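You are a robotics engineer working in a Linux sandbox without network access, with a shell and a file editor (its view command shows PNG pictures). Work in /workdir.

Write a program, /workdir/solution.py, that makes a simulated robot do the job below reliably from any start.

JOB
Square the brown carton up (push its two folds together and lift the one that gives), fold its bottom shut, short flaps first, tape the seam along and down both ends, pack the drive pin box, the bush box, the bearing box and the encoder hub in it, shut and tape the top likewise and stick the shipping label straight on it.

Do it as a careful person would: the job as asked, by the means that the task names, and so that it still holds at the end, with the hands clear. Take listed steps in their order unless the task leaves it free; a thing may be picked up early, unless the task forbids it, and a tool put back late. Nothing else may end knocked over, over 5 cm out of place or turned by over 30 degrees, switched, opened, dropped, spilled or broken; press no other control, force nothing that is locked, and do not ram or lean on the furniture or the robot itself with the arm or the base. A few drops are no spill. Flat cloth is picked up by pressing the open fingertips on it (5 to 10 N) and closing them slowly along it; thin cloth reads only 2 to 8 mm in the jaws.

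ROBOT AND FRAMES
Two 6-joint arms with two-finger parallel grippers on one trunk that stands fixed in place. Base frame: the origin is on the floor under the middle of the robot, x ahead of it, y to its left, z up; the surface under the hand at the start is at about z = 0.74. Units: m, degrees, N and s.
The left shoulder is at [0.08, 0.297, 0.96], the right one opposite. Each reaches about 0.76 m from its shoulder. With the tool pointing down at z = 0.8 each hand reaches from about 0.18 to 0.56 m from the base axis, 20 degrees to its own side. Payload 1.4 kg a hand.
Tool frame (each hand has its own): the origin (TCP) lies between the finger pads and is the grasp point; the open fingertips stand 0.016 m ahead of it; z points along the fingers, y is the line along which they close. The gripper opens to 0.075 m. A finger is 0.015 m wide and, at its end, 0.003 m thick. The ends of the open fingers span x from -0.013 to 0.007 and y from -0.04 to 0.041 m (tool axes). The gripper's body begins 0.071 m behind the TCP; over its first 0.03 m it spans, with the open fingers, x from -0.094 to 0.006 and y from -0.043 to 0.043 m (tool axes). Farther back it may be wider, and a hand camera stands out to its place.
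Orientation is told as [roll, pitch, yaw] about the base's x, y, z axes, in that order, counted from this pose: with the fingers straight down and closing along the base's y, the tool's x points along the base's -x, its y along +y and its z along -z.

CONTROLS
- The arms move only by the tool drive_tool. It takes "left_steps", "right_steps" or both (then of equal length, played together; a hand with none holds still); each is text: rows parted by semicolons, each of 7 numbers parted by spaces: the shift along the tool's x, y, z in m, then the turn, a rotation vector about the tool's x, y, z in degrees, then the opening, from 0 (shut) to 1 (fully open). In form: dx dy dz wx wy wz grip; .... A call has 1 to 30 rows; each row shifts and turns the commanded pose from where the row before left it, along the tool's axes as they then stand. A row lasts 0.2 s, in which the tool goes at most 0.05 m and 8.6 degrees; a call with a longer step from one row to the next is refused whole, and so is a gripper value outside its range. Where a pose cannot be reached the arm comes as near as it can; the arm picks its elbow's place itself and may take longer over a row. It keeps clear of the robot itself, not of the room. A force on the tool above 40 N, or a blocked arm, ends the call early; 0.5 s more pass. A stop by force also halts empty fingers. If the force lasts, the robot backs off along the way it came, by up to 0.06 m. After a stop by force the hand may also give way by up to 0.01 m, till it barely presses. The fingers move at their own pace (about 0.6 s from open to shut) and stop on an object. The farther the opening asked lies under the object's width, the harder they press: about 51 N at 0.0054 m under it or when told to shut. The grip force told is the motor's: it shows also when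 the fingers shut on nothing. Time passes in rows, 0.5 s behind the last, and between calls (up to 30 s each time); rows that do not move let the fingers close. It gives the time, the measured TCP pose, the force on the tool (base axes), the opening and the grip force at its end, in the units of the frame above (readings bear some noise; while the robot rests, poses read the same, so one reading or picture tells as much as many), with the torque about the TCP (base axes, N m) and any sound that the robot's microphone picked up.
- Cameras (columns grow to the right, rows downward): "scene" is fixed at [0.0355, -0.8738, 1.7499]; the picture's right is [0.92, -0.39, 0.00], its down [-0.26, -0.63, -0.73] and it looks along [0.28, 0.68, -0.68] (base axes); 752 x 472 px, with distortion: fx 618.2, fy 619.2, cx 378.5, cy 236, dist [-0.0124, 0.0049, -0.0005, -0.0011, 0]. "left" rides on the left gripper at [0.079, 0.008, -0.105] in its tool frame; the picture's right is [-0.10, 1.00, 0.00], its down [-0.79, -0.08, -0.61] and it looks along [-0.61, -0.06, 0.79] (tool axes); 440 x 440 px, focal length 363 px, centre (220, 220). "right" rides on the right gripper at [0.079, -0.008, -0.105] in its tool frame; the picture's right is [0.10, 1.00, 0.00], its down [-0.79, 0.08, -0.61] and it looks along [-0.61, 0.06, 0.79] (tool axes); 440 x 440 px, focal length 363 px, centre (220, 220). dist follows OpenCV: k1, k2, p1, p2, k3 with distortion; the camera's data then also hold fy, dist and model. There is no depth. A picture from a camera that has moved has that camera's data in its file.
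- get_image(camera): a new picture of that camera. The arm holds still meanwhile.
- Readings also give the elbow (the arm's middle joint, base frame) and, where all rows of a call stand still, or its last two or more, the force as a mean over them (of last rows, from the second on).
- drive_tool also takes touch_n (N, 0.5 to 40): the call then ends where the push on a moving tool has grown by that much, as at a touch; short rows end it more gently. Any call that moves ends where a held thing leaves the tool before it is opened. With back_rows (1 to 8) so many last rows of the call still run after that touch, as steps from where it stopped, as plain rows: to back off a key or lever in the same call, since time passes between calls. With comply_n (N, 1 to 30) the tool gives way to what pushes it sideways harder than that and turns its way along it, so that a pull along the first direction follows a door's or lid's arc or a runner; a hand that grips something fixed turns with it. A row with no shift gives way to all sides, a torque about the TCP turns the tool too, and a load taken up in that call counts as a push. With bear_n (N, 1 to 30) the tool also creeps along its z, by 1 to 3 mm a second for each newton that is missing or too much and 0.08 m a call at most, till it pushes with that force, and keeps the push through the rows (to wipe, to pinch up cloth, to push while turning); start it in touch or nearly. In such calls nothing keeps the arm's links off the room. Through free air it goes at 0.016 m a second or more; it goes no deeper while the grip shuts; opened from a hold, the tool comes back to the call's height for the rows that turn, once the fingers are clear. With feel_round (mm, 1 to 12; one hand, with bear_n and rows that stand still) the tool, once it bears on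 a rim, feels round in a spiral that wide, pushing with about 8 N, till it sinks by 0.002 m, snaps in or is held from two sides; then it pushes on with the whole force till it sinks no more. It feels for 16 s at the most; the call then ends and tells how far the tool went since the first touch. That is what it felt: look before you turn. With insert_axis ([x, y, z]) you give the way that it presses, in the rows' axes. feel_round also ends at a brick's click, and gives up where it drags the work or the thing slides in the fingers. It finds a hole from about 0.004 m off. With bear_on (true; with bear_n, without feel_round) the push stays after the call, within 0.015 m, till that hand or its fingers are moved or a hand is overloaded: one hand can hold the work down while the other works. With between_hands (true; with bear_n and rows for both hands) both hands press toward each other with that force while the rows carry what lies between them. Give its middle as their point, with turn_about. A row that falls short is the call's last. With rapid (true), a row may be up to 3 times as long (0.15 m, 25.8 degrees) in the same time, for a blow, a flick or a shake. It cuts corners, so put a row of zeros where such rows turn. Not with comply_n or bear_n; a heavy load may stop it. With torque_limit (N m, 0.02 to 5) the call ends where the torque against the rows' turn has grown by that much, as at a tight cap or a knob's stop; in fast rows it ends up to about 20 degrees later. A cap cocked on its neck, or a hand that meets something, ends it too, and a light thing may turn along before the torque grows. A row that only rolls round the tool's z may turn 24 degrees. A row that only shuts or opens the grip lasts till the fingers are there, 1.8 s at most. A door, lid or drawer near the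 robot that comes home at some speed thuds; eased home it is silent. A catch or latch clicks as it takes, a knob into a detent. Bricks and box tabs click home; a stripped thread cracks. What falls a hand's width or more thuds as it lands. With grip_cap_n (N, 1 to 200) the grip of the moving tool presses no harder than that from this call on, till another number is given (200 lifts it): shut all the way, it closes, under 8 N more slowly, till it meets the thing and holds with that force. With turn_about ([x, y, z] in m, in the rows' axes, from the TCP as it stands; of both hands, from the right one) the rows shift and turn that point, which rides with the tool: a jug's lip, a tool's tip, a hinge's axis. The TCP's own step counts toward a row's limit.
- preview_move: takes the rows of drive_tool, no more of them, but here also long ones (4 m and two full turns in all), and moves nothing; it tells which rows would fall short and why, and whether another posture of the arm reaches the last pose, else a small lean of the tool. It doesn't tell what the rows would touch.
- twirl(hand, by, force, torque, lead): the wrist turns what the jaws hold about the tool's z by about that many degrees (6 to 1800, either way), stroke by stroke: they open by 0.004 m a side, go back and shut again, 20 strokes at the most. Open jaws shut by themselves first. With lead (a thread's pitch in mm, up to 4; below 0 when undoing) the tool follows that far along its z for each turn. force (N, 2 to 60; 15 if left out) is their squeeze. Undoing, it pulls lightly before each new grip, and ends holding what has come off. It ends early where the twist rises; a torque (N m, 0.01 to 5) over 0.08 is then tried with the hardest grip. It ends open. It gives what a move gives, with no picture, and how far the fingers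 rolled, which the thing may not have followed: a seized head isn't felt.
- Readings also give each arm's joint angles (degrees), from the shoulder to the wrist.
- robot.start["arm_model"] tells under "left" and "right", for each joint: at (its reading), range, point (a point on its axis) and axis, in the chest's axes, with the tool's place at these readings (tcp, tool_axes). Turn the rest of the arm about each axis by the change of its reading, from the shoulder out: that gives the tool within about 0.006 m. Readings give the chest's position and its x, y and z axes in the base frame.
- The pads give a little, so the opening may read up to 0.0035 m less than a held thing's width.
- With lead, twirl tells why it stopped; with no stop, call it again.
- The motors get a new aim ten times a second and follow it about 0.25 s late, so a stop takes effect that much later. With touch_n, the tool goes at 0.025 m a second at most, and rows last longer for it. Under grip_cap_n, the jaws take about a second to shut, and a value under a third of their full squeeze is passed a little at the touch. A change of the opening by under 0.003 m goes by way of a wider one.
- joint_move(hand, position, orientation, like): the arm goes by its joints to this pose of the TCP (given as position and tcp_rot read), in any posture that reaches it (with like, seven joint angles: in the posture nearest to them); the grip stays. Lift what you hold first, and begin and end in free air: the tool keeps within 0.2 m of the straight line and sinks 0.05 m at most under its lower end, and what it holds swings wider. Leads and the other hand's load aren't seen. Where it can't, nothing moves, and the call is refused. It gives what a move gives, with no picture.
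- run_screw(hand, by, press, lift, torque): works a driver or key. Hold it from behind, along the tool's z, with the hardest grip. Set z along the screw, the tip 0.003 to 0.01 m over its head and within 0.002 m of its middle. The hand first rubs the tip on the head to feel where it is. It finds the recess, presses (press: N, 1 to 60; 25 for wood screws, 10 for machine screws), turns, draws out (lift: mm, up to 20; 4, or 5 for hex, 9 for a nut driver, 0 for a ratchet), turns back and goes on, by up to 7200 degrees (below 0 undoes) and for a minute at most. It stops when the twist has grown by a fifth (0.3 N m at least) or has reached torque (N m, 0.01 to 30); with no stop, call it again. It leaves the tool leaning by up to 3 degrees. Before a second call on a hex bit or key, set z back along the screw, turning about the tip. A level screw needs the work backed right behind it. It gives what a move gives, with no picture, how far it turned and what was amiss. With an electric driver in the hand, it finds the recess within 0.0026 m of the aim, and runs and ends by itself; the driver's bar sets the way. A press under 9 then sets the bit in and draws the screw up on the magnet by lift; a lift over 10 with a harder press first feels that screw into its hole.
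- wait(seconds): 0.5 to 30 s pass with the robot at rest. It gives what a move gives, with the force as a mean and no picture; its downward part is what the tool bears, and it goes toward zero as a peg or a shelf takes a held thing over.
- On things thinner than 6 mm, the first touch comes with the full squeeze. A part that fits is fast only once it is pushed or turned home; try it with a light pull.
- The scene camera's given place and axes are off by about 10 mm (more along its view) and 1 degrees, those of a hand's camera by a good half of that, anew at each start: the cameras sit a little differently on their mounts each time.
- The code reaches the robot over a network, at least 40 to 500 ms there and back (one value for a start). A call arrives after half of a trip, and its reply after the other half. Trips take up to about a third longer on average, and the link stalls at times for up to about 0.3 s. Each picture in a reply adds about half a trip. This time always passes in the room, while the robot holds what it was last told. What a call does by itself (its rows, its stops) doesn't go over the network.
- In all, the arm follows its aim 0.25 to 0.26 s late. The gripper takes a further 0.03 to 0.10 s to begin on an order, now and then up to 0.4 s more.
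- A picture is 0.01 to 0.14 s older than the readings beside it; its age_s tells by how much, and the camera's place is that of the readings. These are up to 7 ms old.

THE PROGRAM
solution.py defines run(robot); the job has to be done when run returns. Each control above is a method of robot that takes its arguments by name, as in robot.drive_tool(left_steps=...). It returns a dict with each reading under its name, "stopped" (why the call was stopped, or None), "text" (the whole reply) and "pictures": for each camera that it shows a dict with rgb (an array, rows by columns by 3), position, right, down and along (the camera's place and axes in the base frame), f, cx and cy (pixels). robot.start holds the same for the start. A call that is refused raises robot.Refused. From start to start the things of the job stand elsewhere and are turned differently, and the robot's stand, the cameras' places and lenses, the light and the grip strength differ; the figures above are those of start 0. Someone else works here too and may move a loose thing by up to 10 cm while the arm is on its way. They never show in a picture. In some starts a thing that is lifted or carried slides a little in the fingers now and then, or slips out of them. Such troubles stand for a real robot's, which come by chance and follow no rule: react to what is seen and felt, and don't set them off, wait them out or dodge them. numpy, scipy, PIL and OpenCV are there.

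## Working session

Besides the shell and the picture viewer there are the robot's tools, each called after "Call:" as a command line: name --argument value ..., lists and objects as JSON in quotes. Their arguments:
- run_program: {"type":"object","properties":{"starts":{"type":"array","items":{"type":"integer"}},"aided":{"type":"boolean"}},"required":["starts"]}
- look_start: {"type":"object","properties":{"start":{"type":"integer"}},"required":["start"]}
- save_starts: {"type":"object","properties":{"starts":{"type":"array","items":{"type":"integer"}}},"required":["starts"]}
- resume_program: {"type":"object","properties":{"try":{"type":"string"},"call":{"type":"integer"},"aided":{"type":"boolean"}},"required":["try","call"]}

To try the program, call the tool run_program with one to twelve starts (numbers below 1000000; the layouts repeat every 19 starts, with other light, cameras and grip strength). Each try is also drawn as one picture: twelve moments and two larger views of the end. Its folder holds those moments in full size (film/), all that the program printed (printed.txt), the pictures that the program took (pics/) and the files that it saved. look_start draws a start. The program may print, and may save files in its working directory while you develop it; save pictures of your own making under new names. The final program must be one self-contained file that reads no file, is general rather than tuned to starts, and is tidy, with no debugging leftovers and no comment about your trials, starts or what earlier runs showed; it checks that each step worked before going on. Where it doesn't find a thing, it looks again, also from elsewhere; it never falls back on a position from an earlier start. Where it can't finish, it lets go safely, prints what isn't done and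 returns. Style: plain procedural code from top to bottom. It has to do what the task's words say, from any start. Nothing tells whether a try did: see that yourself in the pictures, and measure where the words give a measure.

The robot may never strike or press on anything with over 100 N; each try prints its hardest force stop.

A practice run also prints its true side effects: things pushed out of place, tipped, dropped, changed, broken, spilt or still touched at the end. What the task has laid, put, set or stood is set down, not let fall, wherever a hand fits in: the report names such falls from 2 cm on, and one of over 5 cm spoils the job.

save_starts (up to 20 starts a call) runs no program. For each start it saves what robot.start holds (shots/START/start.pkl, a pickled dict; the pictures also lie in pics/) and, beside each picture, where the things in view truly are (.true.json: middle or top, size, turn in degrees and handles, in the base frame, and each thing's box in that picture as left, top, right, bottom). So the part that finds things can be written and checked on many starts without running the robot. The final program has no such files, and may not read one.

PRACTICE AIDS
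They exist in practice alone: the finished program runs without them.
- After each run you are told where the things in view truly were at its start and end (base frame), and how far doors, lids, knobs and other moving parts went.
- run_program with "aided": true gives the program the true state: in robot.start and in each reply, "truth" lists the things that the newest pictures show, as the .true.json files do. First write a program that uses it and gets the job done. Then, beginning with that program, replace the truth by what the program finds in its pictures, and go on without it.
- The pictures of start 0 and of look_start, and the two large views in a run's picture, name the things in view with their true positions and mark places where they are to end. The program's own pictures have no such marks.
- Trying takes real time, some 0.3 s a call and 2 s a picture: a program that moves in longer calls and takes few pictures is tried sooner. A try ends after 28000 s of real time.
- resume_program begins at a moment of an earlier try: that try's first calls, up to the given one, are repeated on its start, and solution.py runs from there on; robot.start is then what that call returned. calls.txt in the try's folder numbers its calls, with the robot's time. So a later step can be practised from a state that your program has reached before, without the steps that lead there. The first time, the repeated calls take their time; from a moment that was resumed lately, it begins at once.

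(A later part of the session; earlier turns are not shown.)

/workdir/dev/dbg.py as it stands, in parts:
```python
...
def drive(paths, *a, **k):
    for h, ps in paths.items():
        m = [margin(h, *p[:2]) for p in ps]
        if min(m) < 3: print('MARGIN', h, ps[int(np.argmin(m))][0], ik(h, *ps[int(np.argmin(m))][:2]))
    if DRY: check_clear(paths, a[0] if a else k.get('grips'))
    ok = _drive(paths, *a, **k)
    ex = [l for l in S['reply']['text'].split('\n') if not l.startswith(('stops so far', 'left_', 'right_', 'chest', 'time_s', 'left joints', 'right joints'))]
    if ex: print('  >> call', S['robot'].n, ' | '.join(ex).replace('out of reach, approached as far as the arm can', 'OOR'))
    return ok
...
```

Call:
run_program --starts '[19,20,22,24,26,31,34,36,21,25,28,29]' --aided true

```text
start 19: the program ran to its end; ended at 1226 s after 600 calls; force stops 0; side effects: none; picture: runs/052_start19/film.png
truly, at the start (base frame, m): brown carton middle [0.345, -0.048, 0.742], turned -71.0 degrees; drive pin box middle [0.302, 0.175, 0.755], turned -6.0 degrees; brown carton inside top [0.303, -0.063, 0.828], turned -71.0 degrees; bush box middle [0.252, 0.314, 0.755], turned -110.0 degrees; bearing box middle [0.332, 0.352, 0.75], turned -7.0 degrees; encoder hub middle [0.418, 0.201, 0.753], turned -116.0 degrees; shipping label middle [0.508, 0.146, 0.815], turned -85.0 degrees; brown carton left bottom flap middle [0.249, -0.045, 0.749], turned to 0.0 degrees (shut 90.0, open 0.0); brown carton left wall middle [0.334, -0.015, 0.749], turned to 2.0 degrees (shut 90.0, open 0.0); brown carton front bottom flap middle [0.257, -0.079, 0.742], turned to 0.0 degrees (shut 90.0, open 0.0); brown carton left top flap middle [0.419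, 0.014, 0.749], turned to 0.0 degrees (shut 90.0, open 0.0); brown carton front top flap middle [0.434, -0.017, 0.742], turned to 0.0 degrees (shut 90.0, open 0.0); brown carton back bottom flap middle [0.313, -0.24, 0.752], turned to 0.0 degrees (shut 90.0, open 0.0); brown carton back wall middle [0.401, -0.209, 0.752], turned to 178.0 degrees (shut 90.0, open 0.0); label feeder middle [0.533, 0.148, 0.777], turned -85.0 degrees; brown carton right bottom flap middle [0.328, -0.272, 0.745], turned to -0.0 degrees (shut 90.0, open 0.0)
truly, at the end (base frame, m): brown carton middle [0.464, -0.263, 0.792], turned -80.0 degrees; drive pin box middle [0.414, -0.274, 0.762], turned -80.0 degrees; brown carton inside top [0.379, -0.278, 0.748], turned -80.0 degrees; bush box middle [0.297, -0.065, 0.765], turned 170.0 degrees; encoder hub middle [0.418, 0.201, 0.753], turned -116.0 degrees; shipping label middle [0.508, 0.146, 0.815], turned -85.0 degrees; brown carton right top flap middle [0.401, -0.401, 0.882], turned to 0.1 degrees (shut 90.0, open 0.0); brown carton back top flap middle [0.295, -0.299, 0.886], turned to 1.2 degrees (shut 90.0, open 0.0); brown carton right wall middle [0.401, -0.401, 0.792], turned to 88.0 degrees (shut 90.0, open 0.0); red tape gun middle [0.354, -0.62, 0.769], turned 34.0 degrees; brown carton back wall middle [0.294, -0.299, 0.792], turned to 92.0 degrees (shut 90.0, open 0.0); brown carton right bottom flap middle [0.392, -0.359, 0.746], turned to 90.0 degrees (shut 90.0, open 0.0); brown carton front top flap middle [0.464, -0.263, 0.886], turned to -0.1 degrees (shut 90.0, open 0.0); brown carton back bottom flap middle [0.337, -0.291, 0.742], turned to 90.2 degrees (shut 90.0, open 0.0); brown carton front bottom flap middle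 [0.422, -0.27, 0.742], turned to 90.3 degrees (shut 90.0, open 0.0); brown carton left top flap middle [0.357, -0.161, 0.882], turned to 0.0 degrees (shut 90.0, open 0.0)
truly, parts that move: brown carton left bottom flap turns from 90 (shut) to 0 (open) degrees: 0 at the start, 0 to 162.6 on the way, 90 at the end; brown carton left wall turns from 90 (shut) to 0 (open) degrees: 2 at the start, 2 to 135 on the way, 88 at the end; brown carton front bottom flap turns from 90 (shut) to 0 (open) degrees: 0 at the start, -1.3 to 90.5 on the way, 90.3 at the end; brown carton left top flap turns from 90 (shut) to 0 (open) degrees: 0 at the start, 0 to 0 on the way, 0 at the end; brown carton front top flap turns from 90 (shut) to 0 (open) degrees: 0 at the start, -0.1 to 3.5 on the way, -0.1 at the end; brown carton back bottom flap turns from 90 (shut) to 0 (open) degrees: 0 at the start, -1.5 to 90.4 on the way, 90.2 at the end; brown carton back wall turns from 90 (shut) to 0 (open) degrees: 178 at the start, 45 to 178 on the way, 92 at the end; brown carton right bottom flap turns from 90 (shut) to 0 (open) degrees: -0 at the start, -0 to 162.8 on the way, 90 at the end

start 20: the program ran to its end; ended at 705 s after 366 calls; force stops 0; side effects: none; picture: runs/052_start20/film.png
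truly, at the start (base frame, m): brown carton middle [0.339, -0.113, 0.742], turned -86.0 degrees; drive pin box middle [0.28, 0.28, 0.755], turned -60.0 degrees; brown carton inside top [0.295, -0.116, 0.828], turned -86.0 degrees; bush box middle [0.232, 0.178, 0.755], turned -13.0 degrees; bearing box middle [0.343, 0.168, 0.75], turned -177.0 degrees; encoder hub middle [0.298, 0.072, 0.753], turned 71.0 degrees; shipping label middle [0.482, 0.074, 0.815], turned -103.0 degrees; label feeder middle [0.508, 0.068, 0.777], turned -103.0 degrees; brown carton left bottom flap middle [0.247, -0.084, 0.749], turned to 0.0 degrees (shut 90.0, open 0.0); brown carton front bottom flap middle [0.245, -0.119, 0.742], turned to 0.0 degrees (shut 90.0, open 0.0); brown carton left wall middle [0.337, -0.078, 0.749], turned to 2.0 degrees (shut 90.0, open 0.0); brown carton left top flap middle [0.426, -0.072, 0.749], turned to 0.0 degrees (shut 90.0, open 0.0); brown carton back bottom flap middle [0.257, -0.289, 0.752], turned to 0.0 degrees (shut 90.0, open 0.0); brown carton front top flap middle [0.433, -0.107, 0.742], turned to 0.0 degrees (shut 90.0, open 0.0); brown carton back wall middle [0.351, -0.283, 0.752], turned to 178.0 degrees (shut 90.0, open 0.0); brown carton right bottom flap middle [0.263, -0.324, 0.745], turned to -0.0 degrees (shut 90.0, open 0.0)
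truly, at the end (base frame, m): brown carton middle [0.39, -0.275, 0.876], turned -55.0 degrees; brown carton inside top [0.461, -0.225, 0.921], turned -55.0 degrees; shipping label middle [0.482, 0.074, 0.815], turned -103.0 degrees; red tape gun middle [0.365, -0.656, 0.769], turned 34.0 degrees; brown carton front bottom flap middle [0.426, -0.25, 0.927], turned to 90.6 degrees (shut 90.0, open 0.0); brown carton right wall middle [0.532, -0.327, 0.876], turned to 88.6 degrees (shut 90.0, open 0.0); brown carton front top flap middle [0.39, -0.275, 0.783], turned to -0.5 degrees (shut 90.0, open 0.0); brown carton right top flap middle [0.532, -0.327, 0.787], turned to -0.0 degrees (shut 90.0, open 0.0); brown carton back bottom flap middle [0.499, -0.204, 0.927], turned to 90.4 degrees (shut 90.0, open 0.0); brown carton left bottom flap middle [0.416, -0.162, 0.917], turned to 98.0 degrees (shut 90.0, open 0.0); brown carton left wall middle [0.393, -0.127, 0.876], turned to 88.6 degrees (shut 90.0, open 0.0); label feeder middle [0.508, 0.068, 0.777], turned -103.0 degrees; brown carton back wall middle [0.535, -0.179, 0.876], turned to 91.4 degrees (shut 90.0, open 0.0)
truly, parts that move: brown carton left bottom flap turns from 90 (shut) to 0 (open) degrees: 0 at the start, 0 to 162.3 on the way, 98 at the end; brown carton front bottom flap turns from 90 (shut) to 0 (open) degrees: 0 at the start, -1.3 to 90.7 on the way, 90.6 at the end; brown carton left wall turns from 90 (shut) to 0 (open) degrees: 2 at the start, 2 to 135 on the way, 88.6 at the end; brown carton left top flap turns from 90 (shut) to 0 (open) degrees: 0 at the start, 0 to 0 on the way, 0 at the end; brown carton back bottom flap turns from 90 (shut) to 0 (open) degrees: 0 at the start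, -1.4 to 90.5 on the way, 90.4 at the end; brown carton front top flap turns from 90 (shut) to 0 (open) degrees: 0 at the start, -0.5 to 3.8 on the way, -0.5 at the end; brown carton back wall turns from 90 (shut) to 0 (open) degrees: 178 at the start, 45 to 178 on the way, 91.4 at the end; brown carton right bottom flap turns from 90 (shut) to 0 (open) degrees: -0 at the start, -0 to 160.6 on the way, 93.8 at the end

start 22: the program ran to its end; ended at 545 s after 286 calls; force stops 1, the hardest at 44 N; side effects: none; picture: runs/052_start22/film.png
truly, at the start (base frame, m): brown carton middle [0.475, -0.065, 0.742], turned -90.0 degrees; drive pin box middle [0.607, 0.274, 0.755], turned 180.0 degrees; brown carton inside top [0.43, -0.065, 0.828], turned -90.0 degrees; bush box middle [0.414, 0.202, 0.755], turned 102.0 degrees; bearing box middle [0.325, 0.144, 0.75], turned -97.0 degrees; encoder hub middle [0.513, 0.11, 0.753], turned 0.0 degrees; shipping label middle [0.59, 0.18, 0.815], turned -90.0 degrees; brown carton front bottom flap middle [0.381, -0.065, 0.742], turned to 0.0 degrees (shut 90.0, open 0.0); brown carton left bottom flap middle [0.385, -0.03, 0.749], turned to 0.0 degrees (shut 90.0, open 0.0); brown carton back bottom flap middle [0.381, -0.235, 0.752], turned to 0.0 degrees (shut 90.0, open 0.0); brown carton right bottom flap middle [0.385, -0.27, 0.745], turned to -0.0 degrees (shut 90.0, open 0.0); brown carton left wall middle [0.475, -0.03, 0.749], turned to 2.0 degrees (shut 90.0, open 0.0); brown carton back wall middle [0.475, -0.235, 0.752], turned to 178.0 degrees (shut 90.0, open 0.0); brown carton right wall middle [0.475, -0.27, 0.745], turned to 2.0 degrees (shut 90.0, open 0.0); brown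 carton left top flap middle [0.565, -0.03, 0.749], turned to 0.0 degrees (shut 90.0, open 0.0); brown carton front top flap middle [0.569, -0.065, 0.742], turned to 0.0 degrees (shut 90.0, open 0.0)
truly, at the end (base frame, m): brown carton middle [0.4, -0.261, 0.876], turned -53.0 degrees; bush box middle [0.414, 0.202, 0.755], turned 102.0 degrees; encoder hub middle [0.471, 0.296, 0.753], turned 59.0 degrees; shipping label middle [0.59, 0.18, 0.815], turned -90.0 degrees; brown carton front bottom flap middle [0.427, -0.241, 0.953], turned to 53.2 degrees (shut 90.0, open 0.0); brown carton right bottom flap middle [0.52, -0.274, 0.92], turned to 94.0 degrees (shut 90.0, open 0.0); brown carton right wall middle [0.544, -0.309, 0.876], turned to 87.7 degrees (shut 90.0, open 0.0); brown carton front top flap middle [0.4, -0.261, 0.783], turned to 0.3 degrees (shut 90.0, open 0.0); red tape gun middle [0.586, -0.488, 0.769], turned 120.0 degrees; brown carton right top flap middle [0.544, -0.309, 0.787], turned to 0.0 degrees (shut 90.0, open 0.0); brown carton left bottom flap middle [0.422, -0.15, 0.917], turned to 97.9 degrees (shut 90.0, open 0.0); brown carton back bottom flap middle [0.515, -0.183, 0.953], turned to 53.2 degrees (shut 90.0, open 0.0); brown carton left wall middle [0.398, -0.114, 0.876], turned to 87.7 degrees (shut 90.0, open 0.0); label feeder middle [0.616, 0.18, 0.777], turned -90.0 degrees; brown carton back wall middle [0.542, -0.162, 0.876], turned to 92.3 degrees (shut 90.0, open 0.0)
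truly, parts that move: brown carton front bottom flap turns from 90 (shut) to 0 (open) degrees: 0 at the start, -0.8 to 90.6 on the way, 53.2 at the end; brown carton left bottom flap turns from 90 (shut) to 0 (open) degrees: 0 at the start, 0 to 162.4 on the way, 97.9 at the end; brown carton back bottom flap turns from 90 (shut) to 0 (open) degrees: 0 at the start, -1.4 to 90.4 on the way, 53.2 at the end; brown carton right bottom flap turns from 90 (shut) to 0 (open) degrees: -0 at the start, -0 to 161.9 on the way, 94 at the end; brown carton left wall turns from 90 (shut) to 0 (open) degrees: 2 at the start, 2 to 135 on the way, 87.7 at the end; brown carton back wall turns from 90 (shut) to 0 (open) degrees: 178 at the start, 45 to 178 on the way, 92.3 at the end; brown carton right wall turns from 90 (shut) to 0 (open) degrees: 2 at the start, 2 to 135 on the way, 87.7 at the end; brown carton left top flap turns from 90 (shut) to 0 (open) degrees: 0 at the start, 0 to 0 on the way, 0 at the end

start 24: the program ran to its end; ended at 1534 s after 771 calls; force stops 0; side effects: none; picture: runs/052_start24/film.png
truly, at the start (base frame, m): drive pin box middle [0.429, 0.171, 0.755], turned -9.0 degrees; brown carton inside top [0.306, -0.166, 0.828], turned -102.0 degrees; bush box middle [0.339, 0.25, 0.755], turned -75.0 degrees; bearing box middle [0.237, 0.02, 0.75], turned -173.0 degrees; encoder hub middle [0.315, 0.025, 0.753], turned 169.0 degrees; shipping label middle [0.522, 0.033, 0.815], turned -60.0 degrees; brown carton left bottom flap middle [0.27, -0.122, 0.749], turned to 0.0 degrees (shut 90.0, open 0.0); brown carton front bottom flap middle [0.258, -0.155, 0.742], turned to 0.0 degrees (shut 90.0, open 0.0);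 brown carton left wall middle [0.357, -0.141, 0.749], turned to 2.0 degrees (shut 90.0, open 0.0); brown carton back bottom flap middle [0.222, -0.321, 0.752], turned to 0.0 degrees (shut 90.0, open 0.0); brown carton left top flap middle [0.445, -0.16, 0.749], turned to 0.0 degrees (shut 90.0, open 0.0); brown carton back wall middle [0.314, -0.341, 0.752], turned to 178.0 degrees (shut 90.0, open 0.0); brown carton front top flap middle [0.442, -0.195, 0.742], turned to 0.0 degrees (shut 90.0, open 0.0); brown carton right bottom flap middle [0.219, -0.356, 0.745], turned to -0.0 degrees (shut 90.0, open 0.0); brown carton right wall middle [0.307, -0.376, 0.745], turned to 2.0 degrees (shut 90.0, open 0.0); brown carton back top flap middle [0.406, -0.361, 0.752], turned to 0.0 degrees (shut 90.0, open 0.0)
truly, at the end (base frame, m): brown carton middle [0.535, -0.265, 0.792], turned -71.0 degrees; shipping label middle [0.411, -0.278, 0.845], turned -161.0 degrees; brown carton back top flap middle [0.413, -0.313, 0.843], turned to 90.1 degrees (shut 90.0, open 0.0); brown carton right top flap middle [0.478, -0.371, 0.836], turned to 94.4 degrees (shut 90.0, open 0.0); brown carton back wall middle [0.372, -0.327, 0.792], turned to 91.9 degrees (shut 90.0, open 0.0); red tape gun middle [0.412, -0.59, 0.769], turned -5.0 degrees; brown carton right wall middle [0.493, -0.411, 0.792], turned to 88.1 degrees (shut 90.0, open 0.0); brown carton front top flap middle [0.494, -0.279, 0.843], turned to 90.3 degrees (shut 90.0, open 0.0); brown carton left top flap middle [0.429, -0.221, 0.835], turned to 95.7 degrees (shut 90.0, open 0.0); brown carton left wall middle [0.414, -0.181, 0.792], turned to 88.1 degrees (shut 90.0, open 0.0)
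truly, parts that move: brown carton left bottom flap turns from 90 (shut) to 0 (open) degrees: 0 at the start, 0 to 163.3 on the way, 89.7 at the end; brown carton front bottom flap turns from 90 (shut) to 0 (open) degrees: 0 at the start, -0.2 to 90.6 on the way, 90 at the end; brown carton left wall turns from 90 (shut) to 0 (open) degrees: 2 at the start, 2 to 135 on the way, 88.1 at the end; brown carton back bottom flap turns from 90 (shut) to 0 (open) degrees: 0 at the start, -0.1 to 90.4 on the way, 90 at the end; brown carton left top flap turns from 90 (shut) to 0 (open) degrees: 0 at the start, 0 to 160.2 on the way, 95.7 at the end; brown carton back wall turns from 90 (shut) to 0 (open) degrees: 178 at the start, 45 to 178 on the way, 91.9 at the end; brown carton front top flap turns from 90 (shut) to 0 (open) degrees: 0 at the start, -0.1 to 90.5 on the way, 90.3 at the end; brown carton right bottom flap turns from 90 (shut) to 0 (open) degrees: -0 at the start, -0 to 157.4 on the way, 89.7 at the end

start 26: the program ran to its end; ended at 849 s after 414 calls; force stops 1, the hardest at 42 N; side effects: none; picture: runs/052_start26/film.png
truly, at the start (base frame, m): brown carton middle [0.335, -0.154, 0.742], turned -101.0 degrees; drive pin box middle [0.315, 0.097, 0.755], turned -18.0 degrees; brown carton inside top [0.291, -0.145, 0.828], turned -101.0 degrees; bush box middle [0.307, 0.213, 0.755], turned -120.0 degrees; bearing box middle [0.194, 0.076, 0.75], turned -55.0 degrees; encoder hub middle [0.332, 0.313, 0.753], turned -102.0 degrees; shipping label middle [0.484, 0.08, 0.815], turned -97.0 degrees; brown carton left wall middle [0.342, -0.12, 0.749], turned to 2.0 degrees (shut 90.0, open 0.0); brown carton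 left bottom flap middle [0.254, -0.102, 0.749], turned to 0.0 degrees (shut 90.0, open 0.0); brown carton front bottom flap middle [0.243, -0.136, 0.742], turned to 0.0 degrees (shut 90.0, open 0.0); brown carton left top flap middle [0.43, -0.138, 0.749], turned to 0.0 degrees (shut 90.0, open 0.0); brown carton front top flap middle [0.427, -0.173, 0.742], turned to 0.0 degrees (shut 90.0, open 0.0); label feeder middle [0.51, 0.077, 0.777], turned -97.0 degrees; brown carton back wall middle [0.301, -0.321, 0.752], turned to 178.0 degrees (shut 90.0, open 0.0); brown carton back bottom flap middle [0.209, -0.302, 0.752], turned to 0.0 degrees (shut 90.0, open 0.0); brown carton back top flap middle [0.393, -0.339, 0.752], turned to 0.0 degrees (shut 90.0, open 0.0)
truly, at the end (base frame, m): brown carton middle [0.264, -0.485, 0.915], turned -130.0 degrees; drive pin box middle [0.315, 0.097, 0.755], turned -18.0 degrees; bush box middle [0.307, 0.213, 0.755], turned -120.0 degrees; bearing box middle [0.194, 0.076, 0.75], turned -55.0 degrees; encoder hub middle [0.332, 0.313, 0.753], turned -102.0 degrees; shipping label middle [0.484, 0.08, 0.815], turned -97.0 degrees; brown carton front bottom flap middle [0.325, -0.536, 0.883], turned to 48.4 degrees (shut 90.0, open 0.0); brown carton front top flap middle [0.192, -0.424, 0.915], turned to 0.8 degrees (shut 90.0, open 0.0); brown carton right wall middle [0.183, -0.58, 0.828], turned to 87.7 degrees (shut 90.0, open 0.0); brown carton back bottom flap middle [0.32, -0.54, 0.775], turned to 49.7 degrees (shut 90.0, open 0.0); brown carton left top flap middle [0.272, -0.336, 0.828], turned to 0.0 degrees (shut 90.0, open 0.0); brown carton right top flap middle [0.115, -0.522, 0.829], turned to 0.2 degrees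 (shut 90.0, open 0.0); red tape gun middle [0.352, -0.646, 0.769], turned 35.0 degrees; brown carton back top flap middle [0.188, -0.429, 0.743], turned to 1.1 degrees (shut 90.0, open 0.0); label feeder middle [0.51, 0.077, 0.777], turned -97.0 degrees; leaflet middle [0.657, -0.3, 0.873], turned -83.0 degrees
truly, parts that move: brown carton left wall turns from 90 (shut) to 0 (open) degrees: 2 at the start, 2 to 135 on the way, 87.7 at the end; brown carton left bottom flap turns from 90 (shut) to 0 (open) degrees: 0 at the start, 0 to 162.4 on the way, 95.7 at the end; brown carton front bottom flap turns from 90 (shut) to 0 (open) degrees: 0 at the start, 0 to 90.5 on the way, 48.4 at the end; brown carton left top flap turns from 90 (shut) to 0 (open) degrees: 0 at the start, 0 to 0 on the way, 0 at the end; brown carton front top flap turns from 90 (shut) to 0 (open) degrees: 0 at the start, -0.5 to 3.2 on the way, 0.8 at the end; brown carton back wall turns from 90 (shut) to 0 (open) degrees: 178 at the start, 45 to 178 on the way, 92.3 at the end; brown carton back bottom flap turns from 90 (shut) to 0 (open) degrees: 0 at the start, -1.4 to 90.4 on the way, 49.7 at the end; brown carton back top flap turns from 90 (shut) to 0 (open) degrees: 0 at the start, -0.5 to 4.7 on the way, 1.1 at the end

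start 31: the program ran to its end; ended at 1718 s after 764 calls; force stops 0; side effects: spares gun is still touched; picture: runs/052_start31/film.png
truly, at the start (base frame, m): drive pin box middle [0.279, 0.271, 0.755], turned -41.0 degrees; brown carton inside top [0.241, -0.19, 0.828], turned -89.0 degrees; bush box middle [0.277, 0.168, 0.755], turned -98.0 degrees; bearing box middle [0.198, 0.064, 0.75], turned -15.0 degrees; encoder hub middle [0.314, 0.071, 0.753], turned -139.0 degrees; shipping label middle [0.461, 0.068, 0.815], turned -91.0 degrees; brown carton left wall middle [0.285, -0.154, 0.749], turned to 2.0 degrees (shut 90.0, open 0.0); brown carton front top flap middle [0.38, -0.188, 0.742], turned to 0.0 degrees (shut 90.0, open 0.0); brown carton left top flap middle [0.375, -0.153, 0.749], turned to 0.0 degrees (shut 90.0, open 0.0); brown carton back wall middle [0.288, -0.359, 0.752], turned to 178.0 degrees (shut 90.0, open 0.0); brown carton back top flap middle [0.382, -0.358, 0.752], turned to 0.0 degrees (shut 90.0, open 0.0); brown carton left bottom flap middle [0.195, -0.155, 0.749], turned to 0.0 degrees (shut 90.0, open 0.0); brown carton front bottom flap middle [0.192, -0.19, 0.742], turned to 0.0 degrees (shut 90.0, open 0.0); label feeder middle [0.487, 0.067, 0.777], turned -91.0 degrees; brown carton right wall middle [0.288, -0.394, 0.745], turned to 2.0 degrees (shut 90.0, open 0.0); brown carton right top flap middle [0.378, -0.393, 0.745], turned to -0.0 degrees (shut 90.0, open 0.0)
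truly, at the end (base frame, m): brown carton middle [0.501, -0.118, 0.792], turned -56.0 degrees; shipping label middle [0.461, 0.068, 0.815], turned -91.0 degrees; red tape gun middle [0.3, -0.643, 0.828], turned 36.0 degrees; brown carton left top flap middle [0.388, -0.101, 0.834], turned to 96.4 degrees (shut 90.0, open 0.0); brown carton front top flap middle [0.465, -0.141, 0.843], turned to 90.4 degrees (shut 90.0, open 0.0); brown carton left wall middle [0.363, -0.066, 0.792], turned to 88.2 degrees (shut 90.0, open 0.0); brown carton back top flap middle [0.396, -0.194, 0.843], turned to 90.2 degrees (shut 90.0, open 0.0); label feeder middle [0.487, 0.067, 0.777], turned -91.0 degrees; brown carton right top flap middle [0.473, -0.234, 0.838], turned to 91.9 degrees (shut 90.0, open 0.0); brown carton back wall middle [0.36, -0.218, 0.792], turned to 91.8 degrees (shut 90.0, open 0.0); brown carton right wall middle [0.498, -0.269, 0.792], turned to 88.2 degrees (shut 90.0, open 0.0); leaflet middle [0.669, -0.337, 0.873], turned -94.0 degrees
truly, parts that move: brown carton left wall turns from 90 (shut) to 0 (open) degrees: 2 at the start, 2 to 135 on the way, 88.2 at the end; brown carton front top flap turns from 90 (shut) to 0 (open) degrees: 0 at the start, -1.1 to 90.5 on the way, 90.4 at the end; brown carton left top flap turns from 90 (shut) to 0 (open) degrees: 0 at the start, 0 to 160.1 on the way, 96.4 at the end; brown carton back wall turns from 90 (shut) to 0 (open) degrees: 178 at the start, 45 to 178 on the way, 91.8 at the end; brown carton back top flap turns from 90 (shut) to 0 (open) degrees: 0 at the start, -1.5 to 90.4 on the way, 90.2 at the end; brown carton left bottom flap turns from 90 (shut) to 0 (open) degrees: 0 at the start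, 0 to 161.1 on the way, 89.7 at the end; brown carton front bottom flap turns from 90 (shut) to 0 (open) degrees: 0 at the start, 0 to 90.5 on the way, 90 at the end; brown carton right wall turns from 90 (shut) to 0 (open) degrees: 2 at the start, 2 to 135 on the way, 88.2 at the end

start 34: the program ran to its end; ended at 1618 s after 832 calls; force stops 0; side effects: none; picture: runs/052_start34/film.png
truly, at the start (base frame, m): brown carton middle [0.347, -0.217, 0.742], turned -60.0 degrees; drive pin box middle [0.261, 0.129, 0.755], turned -28.0 degrees; brown carton inside top [0.308, -0.24, 0.828], turned -60.0 degrees; bush box middle [0.362, 0.024, 0.755], turned -17.0 degrees; bearing box middle [0.267, 0.002, 0.75], turned -162.0 degrees; encoder hub middle [0.47, 0.087, 0.753], turned 50.0 degrees; shipping label middle [0.553, -0.071, 0.815], turned -108.0 degrees; brown carton left wall middle [0.329, -0.187, 0.749], turned to 2.0 degrees (shut 90.0, open 0.0); brown carton left bottom flap middle [0.251, -0.232, 0.749], turned to 0.0 degrees (shut 90.0, open 0.0); brown carton front bottom flap middle [0.266, -0.264, 0.742], turned to 0.0 degrees (shut 90.0, open 0.0); brown carton left top flap middle [0.407, -0.142, 0.749], turned to 0.0 degrees (shut 90.0, open 0.0); brown carton front top flap middle [0.428, -0.17, 0.742], turned to 0.0 degrees (shut 90.0, open 0.0); brown carton back wall middle [0.432, -0.364, 0.752], turned to 178.0 degrees (shut 90.0, open 0.0); brown carton back bottom flap middle [0.351, -0.411, 0.752], turned to 0.0 degrees (shut 90.0, open 0.0); brown carton back top flap middle [0.513, -0.317, 0.752], turned to 0.0 degrees (shut 90.0, open 0.0); brown carton right wall middle [0.45, -0.395, 0.745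], turned to 2.0 degrees (shut 90.0, open 0.0)
truly, at the end (base frame, m): brown carton middle [0.543, -0.238, 0.792], turned -71.0 degrees; shipping label middle [0.407, -0.255, 0.845], turned -162.0 degrees; brown carton back top flap middle [0.422, -0.286, 0.843], turned to 90.3 degrees (shut 90.0, open 0.0); brown carton right top flap middle [0.488, -0.344, 0.837], turned to 92.7 degrees (shut 90.0, open 0.0); brown carton back wall middle [0.381, -0.3, 0.792], turned to 91.5 degrees (shut 90.0, open 0.0); red tape gun middle [0.42, -0.648, 0.769], turned 16.0 degrees; brown carton right wall middle [0.503, -0.384, 0.792], turned to 88.5 degrees (shut 90.0, open 0.0); brown carton front top flap middle [0.503, -0.253, 0.843], turned to 90.5 degrees (shut 90.0, open 0.0); brown carton left top flap middle [0.437, -0.194, 0.833], turned to 97.9 degrees (shut 90.0, open 0.0); brown carton left wall middle [0.422, -0.154, 0.792], turned to 88.5 degrees (shut 90.0, open 0.0)
truly, parts that move: brown carton left wall turns from 90 (shut) to 0 (open) degrees: 2 at the start, 2 to 135 on the way, 88.5 at the end; brown carton left bottom flap turns from 90 (shut) to 0 (open) degrees: 0 at the start, 0 to 161.6 on the way, 89.7 at the end; brown carton front bottom flap turns from 90 (shut) to 0 (open) degrees: 0 at the start, 0 to 90.6 on the way, 90 at the end; brown carton left top flap turns from 90 (shut) to 0 (open) degrees: 0 at the start, 0 to 165.2 on the way, 97.9 at the end; brown carton front top flap turns from 90 (shut) to 0 (open) degrees: 0 at the start, -0.4 to 90.6 on the way, 90.5 at the end; brown carton back wall turns from 90 (shut) to 0 (open) degrees: 178 at the start, 45 to 178 on the way, 91.5 at the end; brown carton back bottom flap turns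 from 90 (shut) to 0 (open) degrees: 0 at the start, -1.5 to 90.4 on the way, 90 at the end; brown carton back top flap turns from 90 (shut) to 0 (open) degrees: 0 at the start, -1.5 to 90.4 on the way, 90.3 at the end

start 36: the program ran to its end; ended at 978 s after 461 calls; force stops 2, the hardest at 54 N; side effects: spares carton back is still touched; picture: runs/052_start36/film.png
truly, at the start (base frame, m): brown carton middle [0.411, -0.102, 0.742], turned -86.0 degrees; drive pin box middle [0.411, 0.305, 0.755], turned -95.0 degrees; brown carton inside top [0.367, -0.106, 0.828], turned -86.0 degrees; bush box middle [0.275, 0.236, 0.755], turned -113.0 degrees; bearing box middle [0.386, 0.222, 0.75], turned 4.0 degrees; encoder hub middle [0.341, 0.132, 0.753], turned 79.0 degrees; shipping label middle [0.491, 0.16, 0.815], turned -99.0 degrees; brown carton left bottom flap middle [0.319, -0.074, 0.749], turned to 0.0 degrees (shut 90.0, open 0.0); brown carton front bottom flap middle [0.318, -0.109, 0.742], turned to 0.0 degrees (shut 90.0, open 0.0); brown carton left wall middle [0.409, -0.067, 0.749], turned to 2.0 degrees (shut 90.0, open 0.0); label feeder middle [0.517, 0.156, 0.777], turned -99.0 degrees; brown carton left top flap middle [0.499, -0.061, 0.749], turned to 0.0 degrees (shut 90.0, open 0.0); brown carton back bottom flap middle [0.33, -0.279, 0.752], turned to 0.0 degrees (shut 90.0, open 0.0); brown carton front top flap middle [0.505, -0.096, 0.742], turned to 0.0 degrees (shut 90.0, open 0.0); brown carton back wall middle [0.424, -0.272, 0.752], turned to 178.0 degrees (shut 90.0, open 0.0); brown carton right bottom flap middle [0.337, -0.314, 0.745], turned to -0.0 degrees (shut 90.0, open 0.0)
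truly, at the end (base frame, m): brown carton middle [0.367, -0.152, 0.792], turned -49.0 degrees; drive pin box middle [0.316, -0.193, 0.76], turned 131.0 degrees; bush box middle [0.28, -0.236, 0.76], turned 130.0 degrees; bearing box middle [0.262, -0.04, 0.75], turned -40.0 degrees; shipping label middle [0.491, 0.16, 0.815], turned -99.0 degrees; brown carton right top flap middle [0.384, -0.303, 0.882], turned to 0.0 degrees (shut 90.0, open 0.0); brown carton back top flap middle [0.239, -0.271, 0.886], turned to -1.2 degrees (shut 90.0, open 0.0); red tape gun middle [0.351, -0.646, 0.769], turned 36.0 degrees; brown carton right wall middle [0.383, -0.303, 0.792], turned to 87.9 degrees (shut 90.0, open 0.0); brown carton back wall middle [0.24, -0.27, 0.793], turned to 92.1 degrees (shut 90.0, open 0.0); brown carton right bottom flap middle [0.354, -0.271, 0.745], turned to 89.7 degrees (shut 90.0, open 0.0); label feeder middle [0.517, 0.156, 0.777], turned -99.0 degrees; brown carton front top flap middle [0.378, -0.142, 0.884], turned to -19.1 degrees (shut 90.0, open 0.0); brown carton front bottom flap middle [0.334, -0.18, 0.742], turned to 90.0 degrees (shut 90.0, open 0.0); brown carton left top flap middle [0.223, -0.119, 0.882], turned to -0.0 degrees (shut 90.0, open 0.0); brown carton left bottom flap middle [0.253, -0.151, 0.745], turned to 89.7 degrees (shut 90.0, open 0.0)
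truly, parts that move: brown carton left bottom flap turns from 90 (shut) to 0 (open) degrees: 0 at the start, 0 to 164.6 on the way, 89.7 at the end; brown carton front bottom flap turns from 90 (shut) to 0 (open) degrees: 0 at the start, 0 to 90.5 on the way, 90 at the end; brown carton left wall turns from 90 (shut) to 0 (open) degrees: 2 at the start, 2 to 135 on the way, 87.9 at the end; brown carton left top flap turns from 90 (shut) to 0 (open) degrees: 0 at the start, 0 to 0 on the way, -0 at the end; brown carton back bottom flap turns from 90 (shut) to 0 (open) degrees: 0 at the start, -1.4 to 90.4 on the way, 90 at the end; brown carton front top flap turns from 90 (shut) to 0 (open) degrees: 0 at the start, -19.2 to 4.1 on the way, -19.1 at the end; brown carton back wall turns from 90 (shut) to 0 (open) degrees: 178 at the start, 45 to 178 on the way, 92.1 at the end; brown carton right bottom flap turns from 90 (shut) to 0 (open) degrees: -0 at the start, -0 to 160.9 on the way, 89.7 at the end

start 21: the program ran to its end; ended at 558 s after 284 calls; force stops 0; side effects: none; picture: runs/052_start21/film.png
truly, at the start (base frame, m): brown carton middle [0.375, -0.115, 0.742], turned -90.0 degrees; drive pin box middle [0.365, 0.185, 0.755], turned -93.0 degrees; brown carton inside top [0.33, -0.115, 0.828], turned -90.0 degrees; bush box middle [0.272, 0.239, 0.755], turned -76.0 degrees; bearing box middle [0.265, 0.133, 0.75], turned 45.0 degrees; encoder hub middle [0.307, 0.041, 0.753], turned 57.0 degrees; shipping label middle [0.49, 0.13, 0.815], turned -90.0 degrees; brown carton left bottom flap middle [0.285, -0.08, 0.749], turned to 0.0 degrees (shut 90.0, open 0.0); brown carton front bottom flap middle [0.281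, -0.115, 0.742], turned to 0.0 degrees (shut 90.0, open 0.0); brown carton left wall middle [0.375, -0.08, 0.749], turned to 2.0 degrees (shut 90.0, open 0.0); label feeder middle [0.516, 0.13, 0.777], turned -90.0 degrees; brown carton back bottom flap middle [0.281, -0.285, 0.752], turned to 0.0 degrees (shut 90.0, open 0.0); brown carton left top flap middle [0.465, -0.08, 0.749], turned to 0.0 degrees (shut 90.0, open 0.0); brown carton back wall middle [0.375, -0.285, 0.752], turned to 178.0 degrees (shut 90.0, open 0.0); brown carton front top flap middle [0.469, -0.115, 0.742], turned to 0.0 degrees (shut 90.0, open 0.0); brown carton right bottom flap middle [0.285, -0.32, 0.745], turned to -0.0 degrees (shut 90.0, open 0.0)
truly, at the end (base frame, m): brown carton middle [0.366, -0.213, 0.876], turned -54.0 degrees; drive pin box middle [0.365, 0.185, 0.755], turned -93.0 degrees; bush box middle [0.272, 0.239, 0.755], turned -76.0 degrees; bearing box middle [0.265, 0.133, 0.75], turned 45.0 degrees; brown carton front bottom flap middle [0.394, -0.193, 0.953], turned to 53.4 degrees (shut 90.0, open 0.0); red tape gun middle [0.55, -0.557, 0.769], turned 93.0 degrees; brown carton right wall middle [0.51, -0.264, 0.876], turned to 87.7 degrees (shut 90.0, open 0.0); brown carton front top flap middle [0.367, -0.213, 0.783], turned to 1.1 degrees (shut 90.0, open 0.0); brown carton back bottom flap middle [0.482, -0.137, 0.953], turned to 53.5 degrees (shut 90.0, open 0.0); brown carton left top flap middle [0.367, -0.066, 0.787], turned to 0.0 degrees (shut 90.0, open 0.0)
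truly, parts that move: brown carton left bottom flap turns from 90 (shut) to 0 (open) degrees: 0 at the start, 0 to 162.2 on the way, 98.2 at the end; brown carton front bottom flap turns from 90 (shut) to 0 (open) degrees: 0 at the start, 0 to 90.7 on the way, 53.4 at the end; brown carton left wall turns from 90 (shut) to 0 (open) degrees: 2 at the start, 2 to 135 on the way, 87.7 at the end; brown carton back bottom flap turns from 90 (shut) to 0 (open) degrees: 0 at the start, -1.4 to 90.5 on the way, 53.5 at the end; brown carton left top flap turns from 90 (shut) to 0 (open) degrees: 0 at the start, 0 to 0 on the way, 0 at the end; brown carton back wall turns from 90 (shut) to 0 (open) degrees: 178 at the start, 45 to 178 on the way, 92.3 at the end; brown carton front top flap turns from 90 (shut) to 0 (open) degrees: 0 at the start, -0.3 to 3.8 on the way, 1.1 at the end; brown carton right bottom flap turns from 90 (shut) to 0 (open) degrees: -0 at the start, -0 to 162 on the way, 93.7 at the end

start 25: the program ran to its end; ended at 1290 s after 669 calls; force stops 0; side effects: none; picture: runs/052_start25/film.png
truly, at the start (base frame, m): brown carton middle [0.384, -0.249, 0.742], turned -76.0 degrees; drive pin box middle [0.391, 0.137, 0.755], turned 16.0 degrees; brown carton inside top [0.341, -0.259, 0.828], turned -76.0 degrees; bush box middle [0.267, 0.161, 0.755], turned 57.0 degrees; bearing box middle [0.271, -0.069, 0.75], turned -14.0 degrees; encoder hub middle [0.421, -0.03, 0.753], turned 110.0 degrees; shipping label middle [0.521, 0.003, 0.815], turned -106.0 degrees; brown carton left bottom flap middle [0.289, -0.236, 0.749], turned to 0.0 degrees (shut 90.0, open 0.0); brown carton front bottom flap middle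 [0.293, -0.271, 0.742], turned to 0.0 degrees (shut 90.0, open 0.0); brown carton left wall middle [0.376, -0.215, 0.749], turned to 2.0 degrees (shut 90.0, open 0.0); brown carton left top flap middle [0.463, -0.193, 0.749], turned to 0.0 degrees (shut 90.0, open 0.0); brown carton front top flap middle [0.475, -0.227, 0.742], turned to 0.0 degrees (shut 90.0, open 0.0); brown carton back bottom flap middle [0.333, -0.436, 0.752], turned to 0.0 degrees (shut 90.0, open 0.0); brown carton back wall middle [0.424, -0.414, 0.752], turned to 178.0 degrees (shut 90.0, open 0.0); brown carton right bottom flap middle [0.345, -0.469, 0.745], turned to -0.0 degrees (shut 90.0, open 0.0); brown carton back top flap middle [0.516, -0.392, 0.752], turned to 0.0 degrees (shut 90.0, open 0.0)
truly, at the end (base frame, m): brown carton middle [0.507, -0.136, 0.792], turned -60.0 degrees; shipping label middle [0.386, -0.176, 0.845], turned -150.0 degrees; red tape gun middle [0.435, -0.598, 0.769], turned 15.0 degrees; brown carton back wall middle [0.358, -0.225, 0.792], turned to 90.5 degrees (shut 90.0, open 0.0); brown carton back top flap middle [0.395, -0.203, 0.843], turned to 90.5 degrees (shut 90.0, open 0.0); brown carton right wall middle [0.494, -0.286, 0.792], turned to 89.5 degrees (shut 90.0, open 0.0); brown carton front top flap middle [0.47, -0.158, 0.843], turned to 90.6 degrees (shut 90.0, open 0.0); brown carton left top flap middle [0.393, -0.112, 0.834], turned to 96.8 degrees (shut 90.0, open 0.0)
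truly, parts that move: brown carton left bottom flap turns from 90 (shut) to 0 (open) degrees: 0 at the start, 0 to 161.8 on the way, 89.7 at the end; brown carton front bottom flap turns from 90 (shut) to 0 (open) degrees: 0 at the start, -0.8 to 90.9 on the way, 90 at the end; brown carton left wall turns from 90 (shut) to 0 (open) degrees: 2 at the start, 2 to 135 on the way, 89.5 at the end; brown carton left top flap turns from 90 (shut) to 0 (open) degrees: 0 at the start, 0 to 159.9 on the way, 96.8 at the end; brown carton front top flap turns from 90 (shut) to 0 (open) degrees: 0 at the start, -0.2 to 90.7 on the way, 90.6 at the end; brown carton back bottom flap turns from 90 (shut) to 0 (open) degrees: 0 at the start, -1.5 to 90.8 on the way, 90 at the end; brown carton back wall turns from 90 (shut) to 0 (open) degrees: 178 at the start, 45 to 178 on the way, 90.5 at the end; brown carton right bottom flap turns from 90 (shut) to 0 (open) degrees: -0 at the start, -0 to 156.5 on the way, 89.7 at the end

start 28: the program ran to its end; ended at 1539 s after 694 calls; force stops 0; side effects: none; picture: runs/052_start28/film.png
truly, at the start (base frame, m): brown carton middle [0.458, -0.188, 0.742], turned -72.0 degrees; drive pin box middle [0.495, 0.177, 0.755], turned 110.0 degrees; brown carton inside top [0.415, -0.202, 0.828], turned -72.0 degrees; bush box middle [0.348, 0.096, 0.755], turned 70.0 degrees; bearing box middle [0.334, -0.011, 0.75], turned 98.0 degrees; encoder hub middle [0.46, 0.035, 0.753], turned 165.0 degrees; shipping label middle [0.62, 0.073, 0.815], turned -113.0 degrees; brown carton left bottom flap middle [0.361, -0.183, 0.749], turned to 0.0 degrees (shut 90.0, open 0.0); brown carton front bottom flap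 middle [0.369, -0.217, 0.742], turned to 0.0 degrees (shut 90.0, open 0.0); brown carton left wall middle [0.446, -0.154, 0.749], turned to 2.0 degrees (shut 90.0, open 0.0); brown carton back bottom flap middle [0.422, -0.378, 0.752], turned to 0.0 degrees (shut 90.0, open 0.0); brown carton left top flap middle [0.532, -0.126, 0.749], turned to 0.0 degrees (shut 90.0, open 0.0); brown carton right bottom flap middle [0.437, -0.411, 0.745], turned to -0.0 degrees (shut 90.0, open 0.0); brown carton front top flap middle [0.547, -0.158, 0.742], turned to 0.0 degrees (shut 90.0, open 0.0); brown carton back wall middle [0.511, -0.349, 0.752], turned to 178.0 degrees (shut 90.0, open 0.0); label feeder middle [0.644, 0.063, 0.777], turned -113.0 degrees
truly, at the end (base frame, m): brown carton middle [0.508, -0.136, 0.792], turned -59.0 degrees; shipping label middle [0.382, -0.174, 0.845], turned -149.0 degrees; brown carton back wall middle [0.361, -0.229, 0.792], turned to 91.6 degrees (shut 90.0, open 0.0); brown carton back top flap middle [0.398, -0.207, 0.843], turned to 90.3 degrees (shut 90.0, open 0.0); brown carton right wall middle [0.497, -0.287, 0.792], turned to 88.4 degrees (shut 90.0, open 0.0); red tape gun middle [0.549, -0.613, 0.769], turned -2.0 degrees; brown carton front top flap middle [0.471, -0.158, 0.843], turned to 90.4 degrees (shut 90.0, open 0.0); brown carton left top flap middle [0.395, -0.114, 0.834], turned to 96.2 degrees (shut 90.0, open 0.0)
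truly, parts that move: brown carton left bottom flap turns from 90 (shut) to 0 (open) degrees: 0 at the start, 0 to 162 on the way, 89.7 at the end; brown carton front bottom flap turns from 90 (shut) to 0 (open) degrees: 0 at the start, -0.2 to 90.6 on the way, 90 at the end; brown carton left wall turns from 90 (shut) to 0 (open) degrees: 2 at the start, 2 to 135 on the way, 88.4 at the end; brown carton back bottom flap turns from 90 (shut) to 0 (open) degrees: 0 at the start, -1.5 to 90.4 on the way, 90 at the end; brown carton left top flap turns from 90 (shut) to 0 (open) degrees: 0 at the start, 0 to 163 on the way, 96.2 at the end; brown carton right bottom flap turns from 90 (shut) to 0 (open) degrees: -0 at the start, -0 to 163 on the way, 89.7 at the end; brown carton front top flap turns from 90 (shut) to 0 (open) degrees: 0 at the start, -2.2 to 90.5 on the way, 90.4 at the end; brown carton back wall turns from 90 (shut) to 0 (open) degrees: 178 at the start, 45 to 178 on the way, 91.6 at the end

start 29: the program ran to its end; ended at 1361 s after 647 calls; force stops 0; side effects: none; picture: runs/052_start29/film.png
truly, at the start (base frame, m): brown carton middle [0.414, -0.123, 0.742], turned -99.0 degrees; drive pin box middle [0.398, 0.229, 0.755], turned 159.0 degrees; brown carton inside top [0.37, -0.117, 0.828], turned -99.0 degrees; bearing box middle [0.245, 0.219, 0.75], turned 171.0 degrees; encoder hub middle [0.398, 0.132, 0.753], turned 67.0 degrees; shipping label middle [0.49, 0.08, 0.815], turned -90.0 degrees; brown carton left bottom flap middle [0.331, -0.075, 0.749], turned to 0.0 degrees (shut 90.0, open 0.0); brown carton front bottom flap middle [0.321, -0.109, 0.742], turned to 0.0 degrees (shut 90.0, open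 0.0); brown carton left wall middle [0.419, -0.089, 0.749], turned to 2.0 degrees (shut 90.0, open 0.0); label feeder middle [0.516, 0.08, 0.777], turned -90.0 degrees; brown carton back bottom flap middle [0.295, -0.277, 0.752], turned to 0.0 degrees (shut 90.0, open 0.0); brown carton left top flap middle [0.508, -0.103, 0.749], turned to 0.0 degrees (shut 90.0, open 0.0); brown carton front top flap middle [0.507, -0.138, 0.742], turned to 0.0 degrees (shut 90.0, open 0.0); brown carton back wall middle [0.388, -0.291, 0.752], turned to 178.0 degrees (shut 90.0, open 0.0); brown carton right bottom flap middle [0.294, -0.312, 0.745], turned to -0.0 degrees (shut 90.0, open 0.0); brown carton right wall middle [0.383, -0.326, 0.745], turned to 2.0 degrees (shut 90.0, open 0.0)
truly, at the end (base frame, m): brown carton middle [0.498, -0.11, 0.792], turned -57.0 degrees; shipping label middle [0.374, -0.159, 0.845], turned -147.0 degrees; red tape gun middle [0.393, -0.559, 0.769], turned 6.0 degrees; brown carton back wall middle [0.355, -0.208, 0.792], turned to 91.4 degrees (shut 90.0, open 0.0); brown carton back top flap middle [0.392, -0.185, 0.843], turned to 90.2 degrees (shut 90.0, open 0.0); brown carton right wall middle [0.494, -0.261, 0.792], turned to 88.6 degrees (shut 90.0, open 0.0); label feeder middle [0.516, 0.08, 0.777], turned -90.0 degrees; brown carton front top flap middle [0.462, -0.133, 0.843], turned to 90.4 degrees (shut 90.0, open 0.0); brown carton left top flap middle [0.384, -0.092, 0.834], turned to 97.1 degrees (shut 90.0, open 0.0)
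truly, parts that move: brown carton left bottom flap turns from 90 (shut) to 0 (open) degrees: 0 at the start, 0 to 161.7 on the way, 89.7 at the end; brown carton front bottom flap turns from 90 (shut) to 0 (open) degrees: 0 at the start, -0.2 to 90.7 on the way, 90 at the end; brown carton left wall turns from 90 (shut) to 0 (open) degrees: 2 at the start, 2 to 135 on the way, 88.6 at the end; brown carton back bottom flap turns from 90 (shut) to 0 (open) degrees: 0 at the start, -0.2 to 90.5 on the way, 90 at the end; brown carton left top flap turns from 90 (shut) to 0 (open) degrees: 0 at the start, 0 to 160.1 on the way, 97.1 at the end; brown carton front top flap turns from 90 (shut) to 0 (open) degrees: 0 at the start, -0.5 to 90.6 on the way, 90.4 at the end; brown carton back wall turns from 90 (shut) to 0 (open) degrees: 178 at the start, 45 to 178 on the way, 91.4 at the end; brown carton right bottom flap turns from 90 (shut) to 0 (open) degrees: -0 at the start, -0 to 161.1 on the way, 89.7 at the end
```

```bash
cd /workdir; for n in 19 20 22 24 26 31 34 36 21 25 28 29; do echo "--- $n"; grep -v '^   \|^==\|heard: rip\|^PLAN' runs/052_start$n/log.txt | grep -v 'pinch.*held thing\|fold_short.*held thing' | sed 's/ (the readings are.*//; s/; the commanded.*//; s/, approached as far as the arm can//' | cut -c1-150 | head -14; done
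```

```text
--- 19
square up: the fold did not give
  >> call 182 resync:269 stopped (right hand): the held thing left the tool
  >> call 243 run_tape:1617 heard: snap
pack: the fingers missed the bush box
the right hand finds no place to look from
pack: the bush box is not to be seen
the right hand finds no place to look from
pack: the bush box is not to be seen
the right hand finds no place to look from
pack: the bush box is not to be seen
Not done: pack the bush box; pack the bearing box; pack the encoder hub; bring the carton back; fold the short top flaps; shut and tape the top; stick
END t1226 cpu80
--- 20
shut and tape: a move fell short
  >> call 228 withdraw:1789 right hand out of reach: row 1 (row 1: the arm would meet the other arm; short by 0.011 m and 0.0 degrees)
it found no way there; nothing moved
  >> call 230 withdraw:1789 heard: snap
  >> call 298 run_tape:1615 heard: snap
shut and tape: the tape does not cover the seam and both ends
shut and tape: a pose is out of reach of the right arm
shut and tape: a pose is out of reach of the right arm
Not done: shut and tape the bottom; lay the carton on its side; stand it upright; pack the drive pin box; pack the bush box; pack the bearing box; pac
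END t705 cpu39
--- 22
  >> call 212 run_tape:1597 stopped in row 25 (right hand): the held thing left the tool
shut and tape: stopped in row 25 (right hand): the held thing left the tool
shut and tape: the far long flap does not go down
shut and tape: the far long flap does not go down
  >> call 277 carry_carton:1474 stopped in row 6 (left hand): the force on the tool passed its limit at 44 N
shut and tape: stopped in row 6 (left hand): the force on the tool passed its limit at 44 N
Not done: shut and tape the bottom; lay the carton on its side; stand it upright; pack the drive pin box; pack the bush box; pack the bearing box; pac
END t545 cpu39
--- 24
  >> call 244 run_tape:1609 right hand out of reach: row 1 (row 1: the arm would meet the other arm; short by 0.003 m and 0.0 degrees)
shut and tape: a move fell short
  >> call 250 withdraw:1789 the left forearm leant on something, up to 5 N
  >> call 251 put_down:1312 the left forearm leant on something, up to 7 N | heard: snap
  >> call 319 run_tape:1617 heard: snap
  >> call 643 run_tape:1600 heard: snap, rip
  >> call 661 run_tape:1617 heard: snap
END t1534 cpu90
--- 26
MARGIN fold_short:1510 right [-18.856  57.819  41.401  85.047  48.174 -63.921]
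  >> call 174 fold_long:1570 stopped in row 4 (left hand): the held thing left the tool
  >> call 191 reach_down:1203 stopped in row 4 (right hand): the force on the tool passed its limit at 42 N
fetch gun: stopped in row 4 (right hand): the force on the tool passed its limit at 42 N
SHOVE right tape gun [ 0.354 -0.675 37.146]
shut and tape: the carton is not to be seen
the right hand finds no place to look from
shut and tape: the carton is not to be seen
Traceback (most recent call last):
  File "solution.py", line 958, in look_at
  File "solution.py", line 450, in travel
  File "solution.py", line 2124, in drive
  File "solution.py", line 296, in drive
  File "solution.py", line 2088, in g
--- 31
  >> call 211 run_tape:1617 heard: snap
  >> call 369 lift:1286 stopped in row 1 (left hand): the held thing left the tool
pack: stopped in row 1 (left hand): the held thing left the tool
  >> call 419 take_hold:1270 right hand out of reach: row 7 (row 7: the arm would meet the other arm; short by 0.045 m and 6.0 degrees)
pack: a move fell short
  >> call 579 run_tape:1600 heard: snap, rip
  >> call 597 run_tape:1617 heard: snap
shut and tape: the tape does not cover the seam and both ends
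MARGIN withdraw:1789 right [  -6.453    5.061   80.608   82.29    79.296 -109.7  ]
  >> call 663 run_tape:1600 heard: snap, rip
  >> call 676 run_tape:1617 heard: snap
shut and tape: the tape does not cover the seam and both ends
MARGIN withdraw:1789 right [  -6.718    5.253   80.397   82.358   79.24  -109.965]
  >> call 742 run_tape:1600 heard: snap, rip
--- 34
clear away: the fingers missed the bearing box
  >> call 261 run_tape:1609 right hand out of reach: row 1 (row 1: the arm would meet the other arm; short by 0.004 m and 0.0 degrees)
shut and tape: a move fell short
  >> call 269 withdraw:1789 the left forearm leant on something, up to 8 N | heard: snap
  >> call 270 put_down:1312 the left forearm leant on something, up to 6 N
  >> call 335 run_tape:1617 heard: snap
  >> call 428 pack:1996 heard: thud | stopped in row 14 (right hand): the held thing left the tool
pack: stopped in row 14 (right hand): the held thing left the tool
  >> call 505 pack:1996 heard: thud | stopped in row 20 (right hand): the held thing left the tool
pack: stopped in row 20 (right hand): the held thing left the tool
  >> call 716 run_tape:1600 heard: snap, rip
  >> call 729 run_tape:1617 heard: snap
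END t1618 cpu105
--- 36
  >> call 210 run_tape:1617 heard: snap
  >> call 323 reach_down:1203 stopped in row 4 (left hand): the force on the tool passed its limit at 54 N
pack: stopped in row 4 (left hand): the force on the tool passed its limit at 54 N
  >> call 412 take_hold:1270 right hand out of reach: row 18 (row 18: the arm would meet the other arm; short by 0.026 m and 4.0 degrees)
pack: a move fell short
  >> call 434 take_hold:1270 right hand out of reach: row 22 (row 22: the arm would meet the other arm; short by 0.019 m and 3.0 degrees) | stopped in
pack: stopped in row 23 (right hand): the force on the tool passed its limit at 40 N
SHOVE left bearing box [  0.266  -0.048 -29.82 ]
pack: the left hand cannot get at the bearing box
SHOVE left bearing box [  0.266  -0.048 -29.82 ]
pack: the left hand cannot get at the bearing box
Not done: pack the bearing box; pack the encoder hub; bring the carton back; fold the short top flaps; shut and tape the top; stick the label on; put 
END t978 cpu65
--- 21
  >> call 213 run_tape:1597 stopped in row 21 (right hand): the held thing left the tool
shut and tape: stopped in row 21 (right hand): the held thing left the tool
shut and tape: the far long flap does not go down
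shut and tape: the far long flap does not go down
shut and tape: the far long flap does not go down
Not done: shut and tape the bottom; lay the carton on its side; stand it upright; pack the drive pin box; pack the bush box; pack the bearing box; pac
END t558 cpu44
--- 25
  >> call 250 run_tape:1617 heard: snap
  >> call 570 run_tape:1600 heard: snap, rip
  >> call 584 run_tape:1617 heard: snap
END t1290 cpu79
--- 28
  >> call 278 run_tape:1617 heard: snap
  >> call 594 run_tape:1600 heard: snap, rip, rip
  >> call 609 run_tape:1617 heard: snap
END t1539 cpu77
--- 29
  >> call 209 run_tape:1617 heard: snap
pack: the fingers missed the bush box
  >> call 549 run_tape:1600 heard: snap, rip, rip
  >> call 562 run_tape:1617 heard: snap
END t1361 cpu83
```

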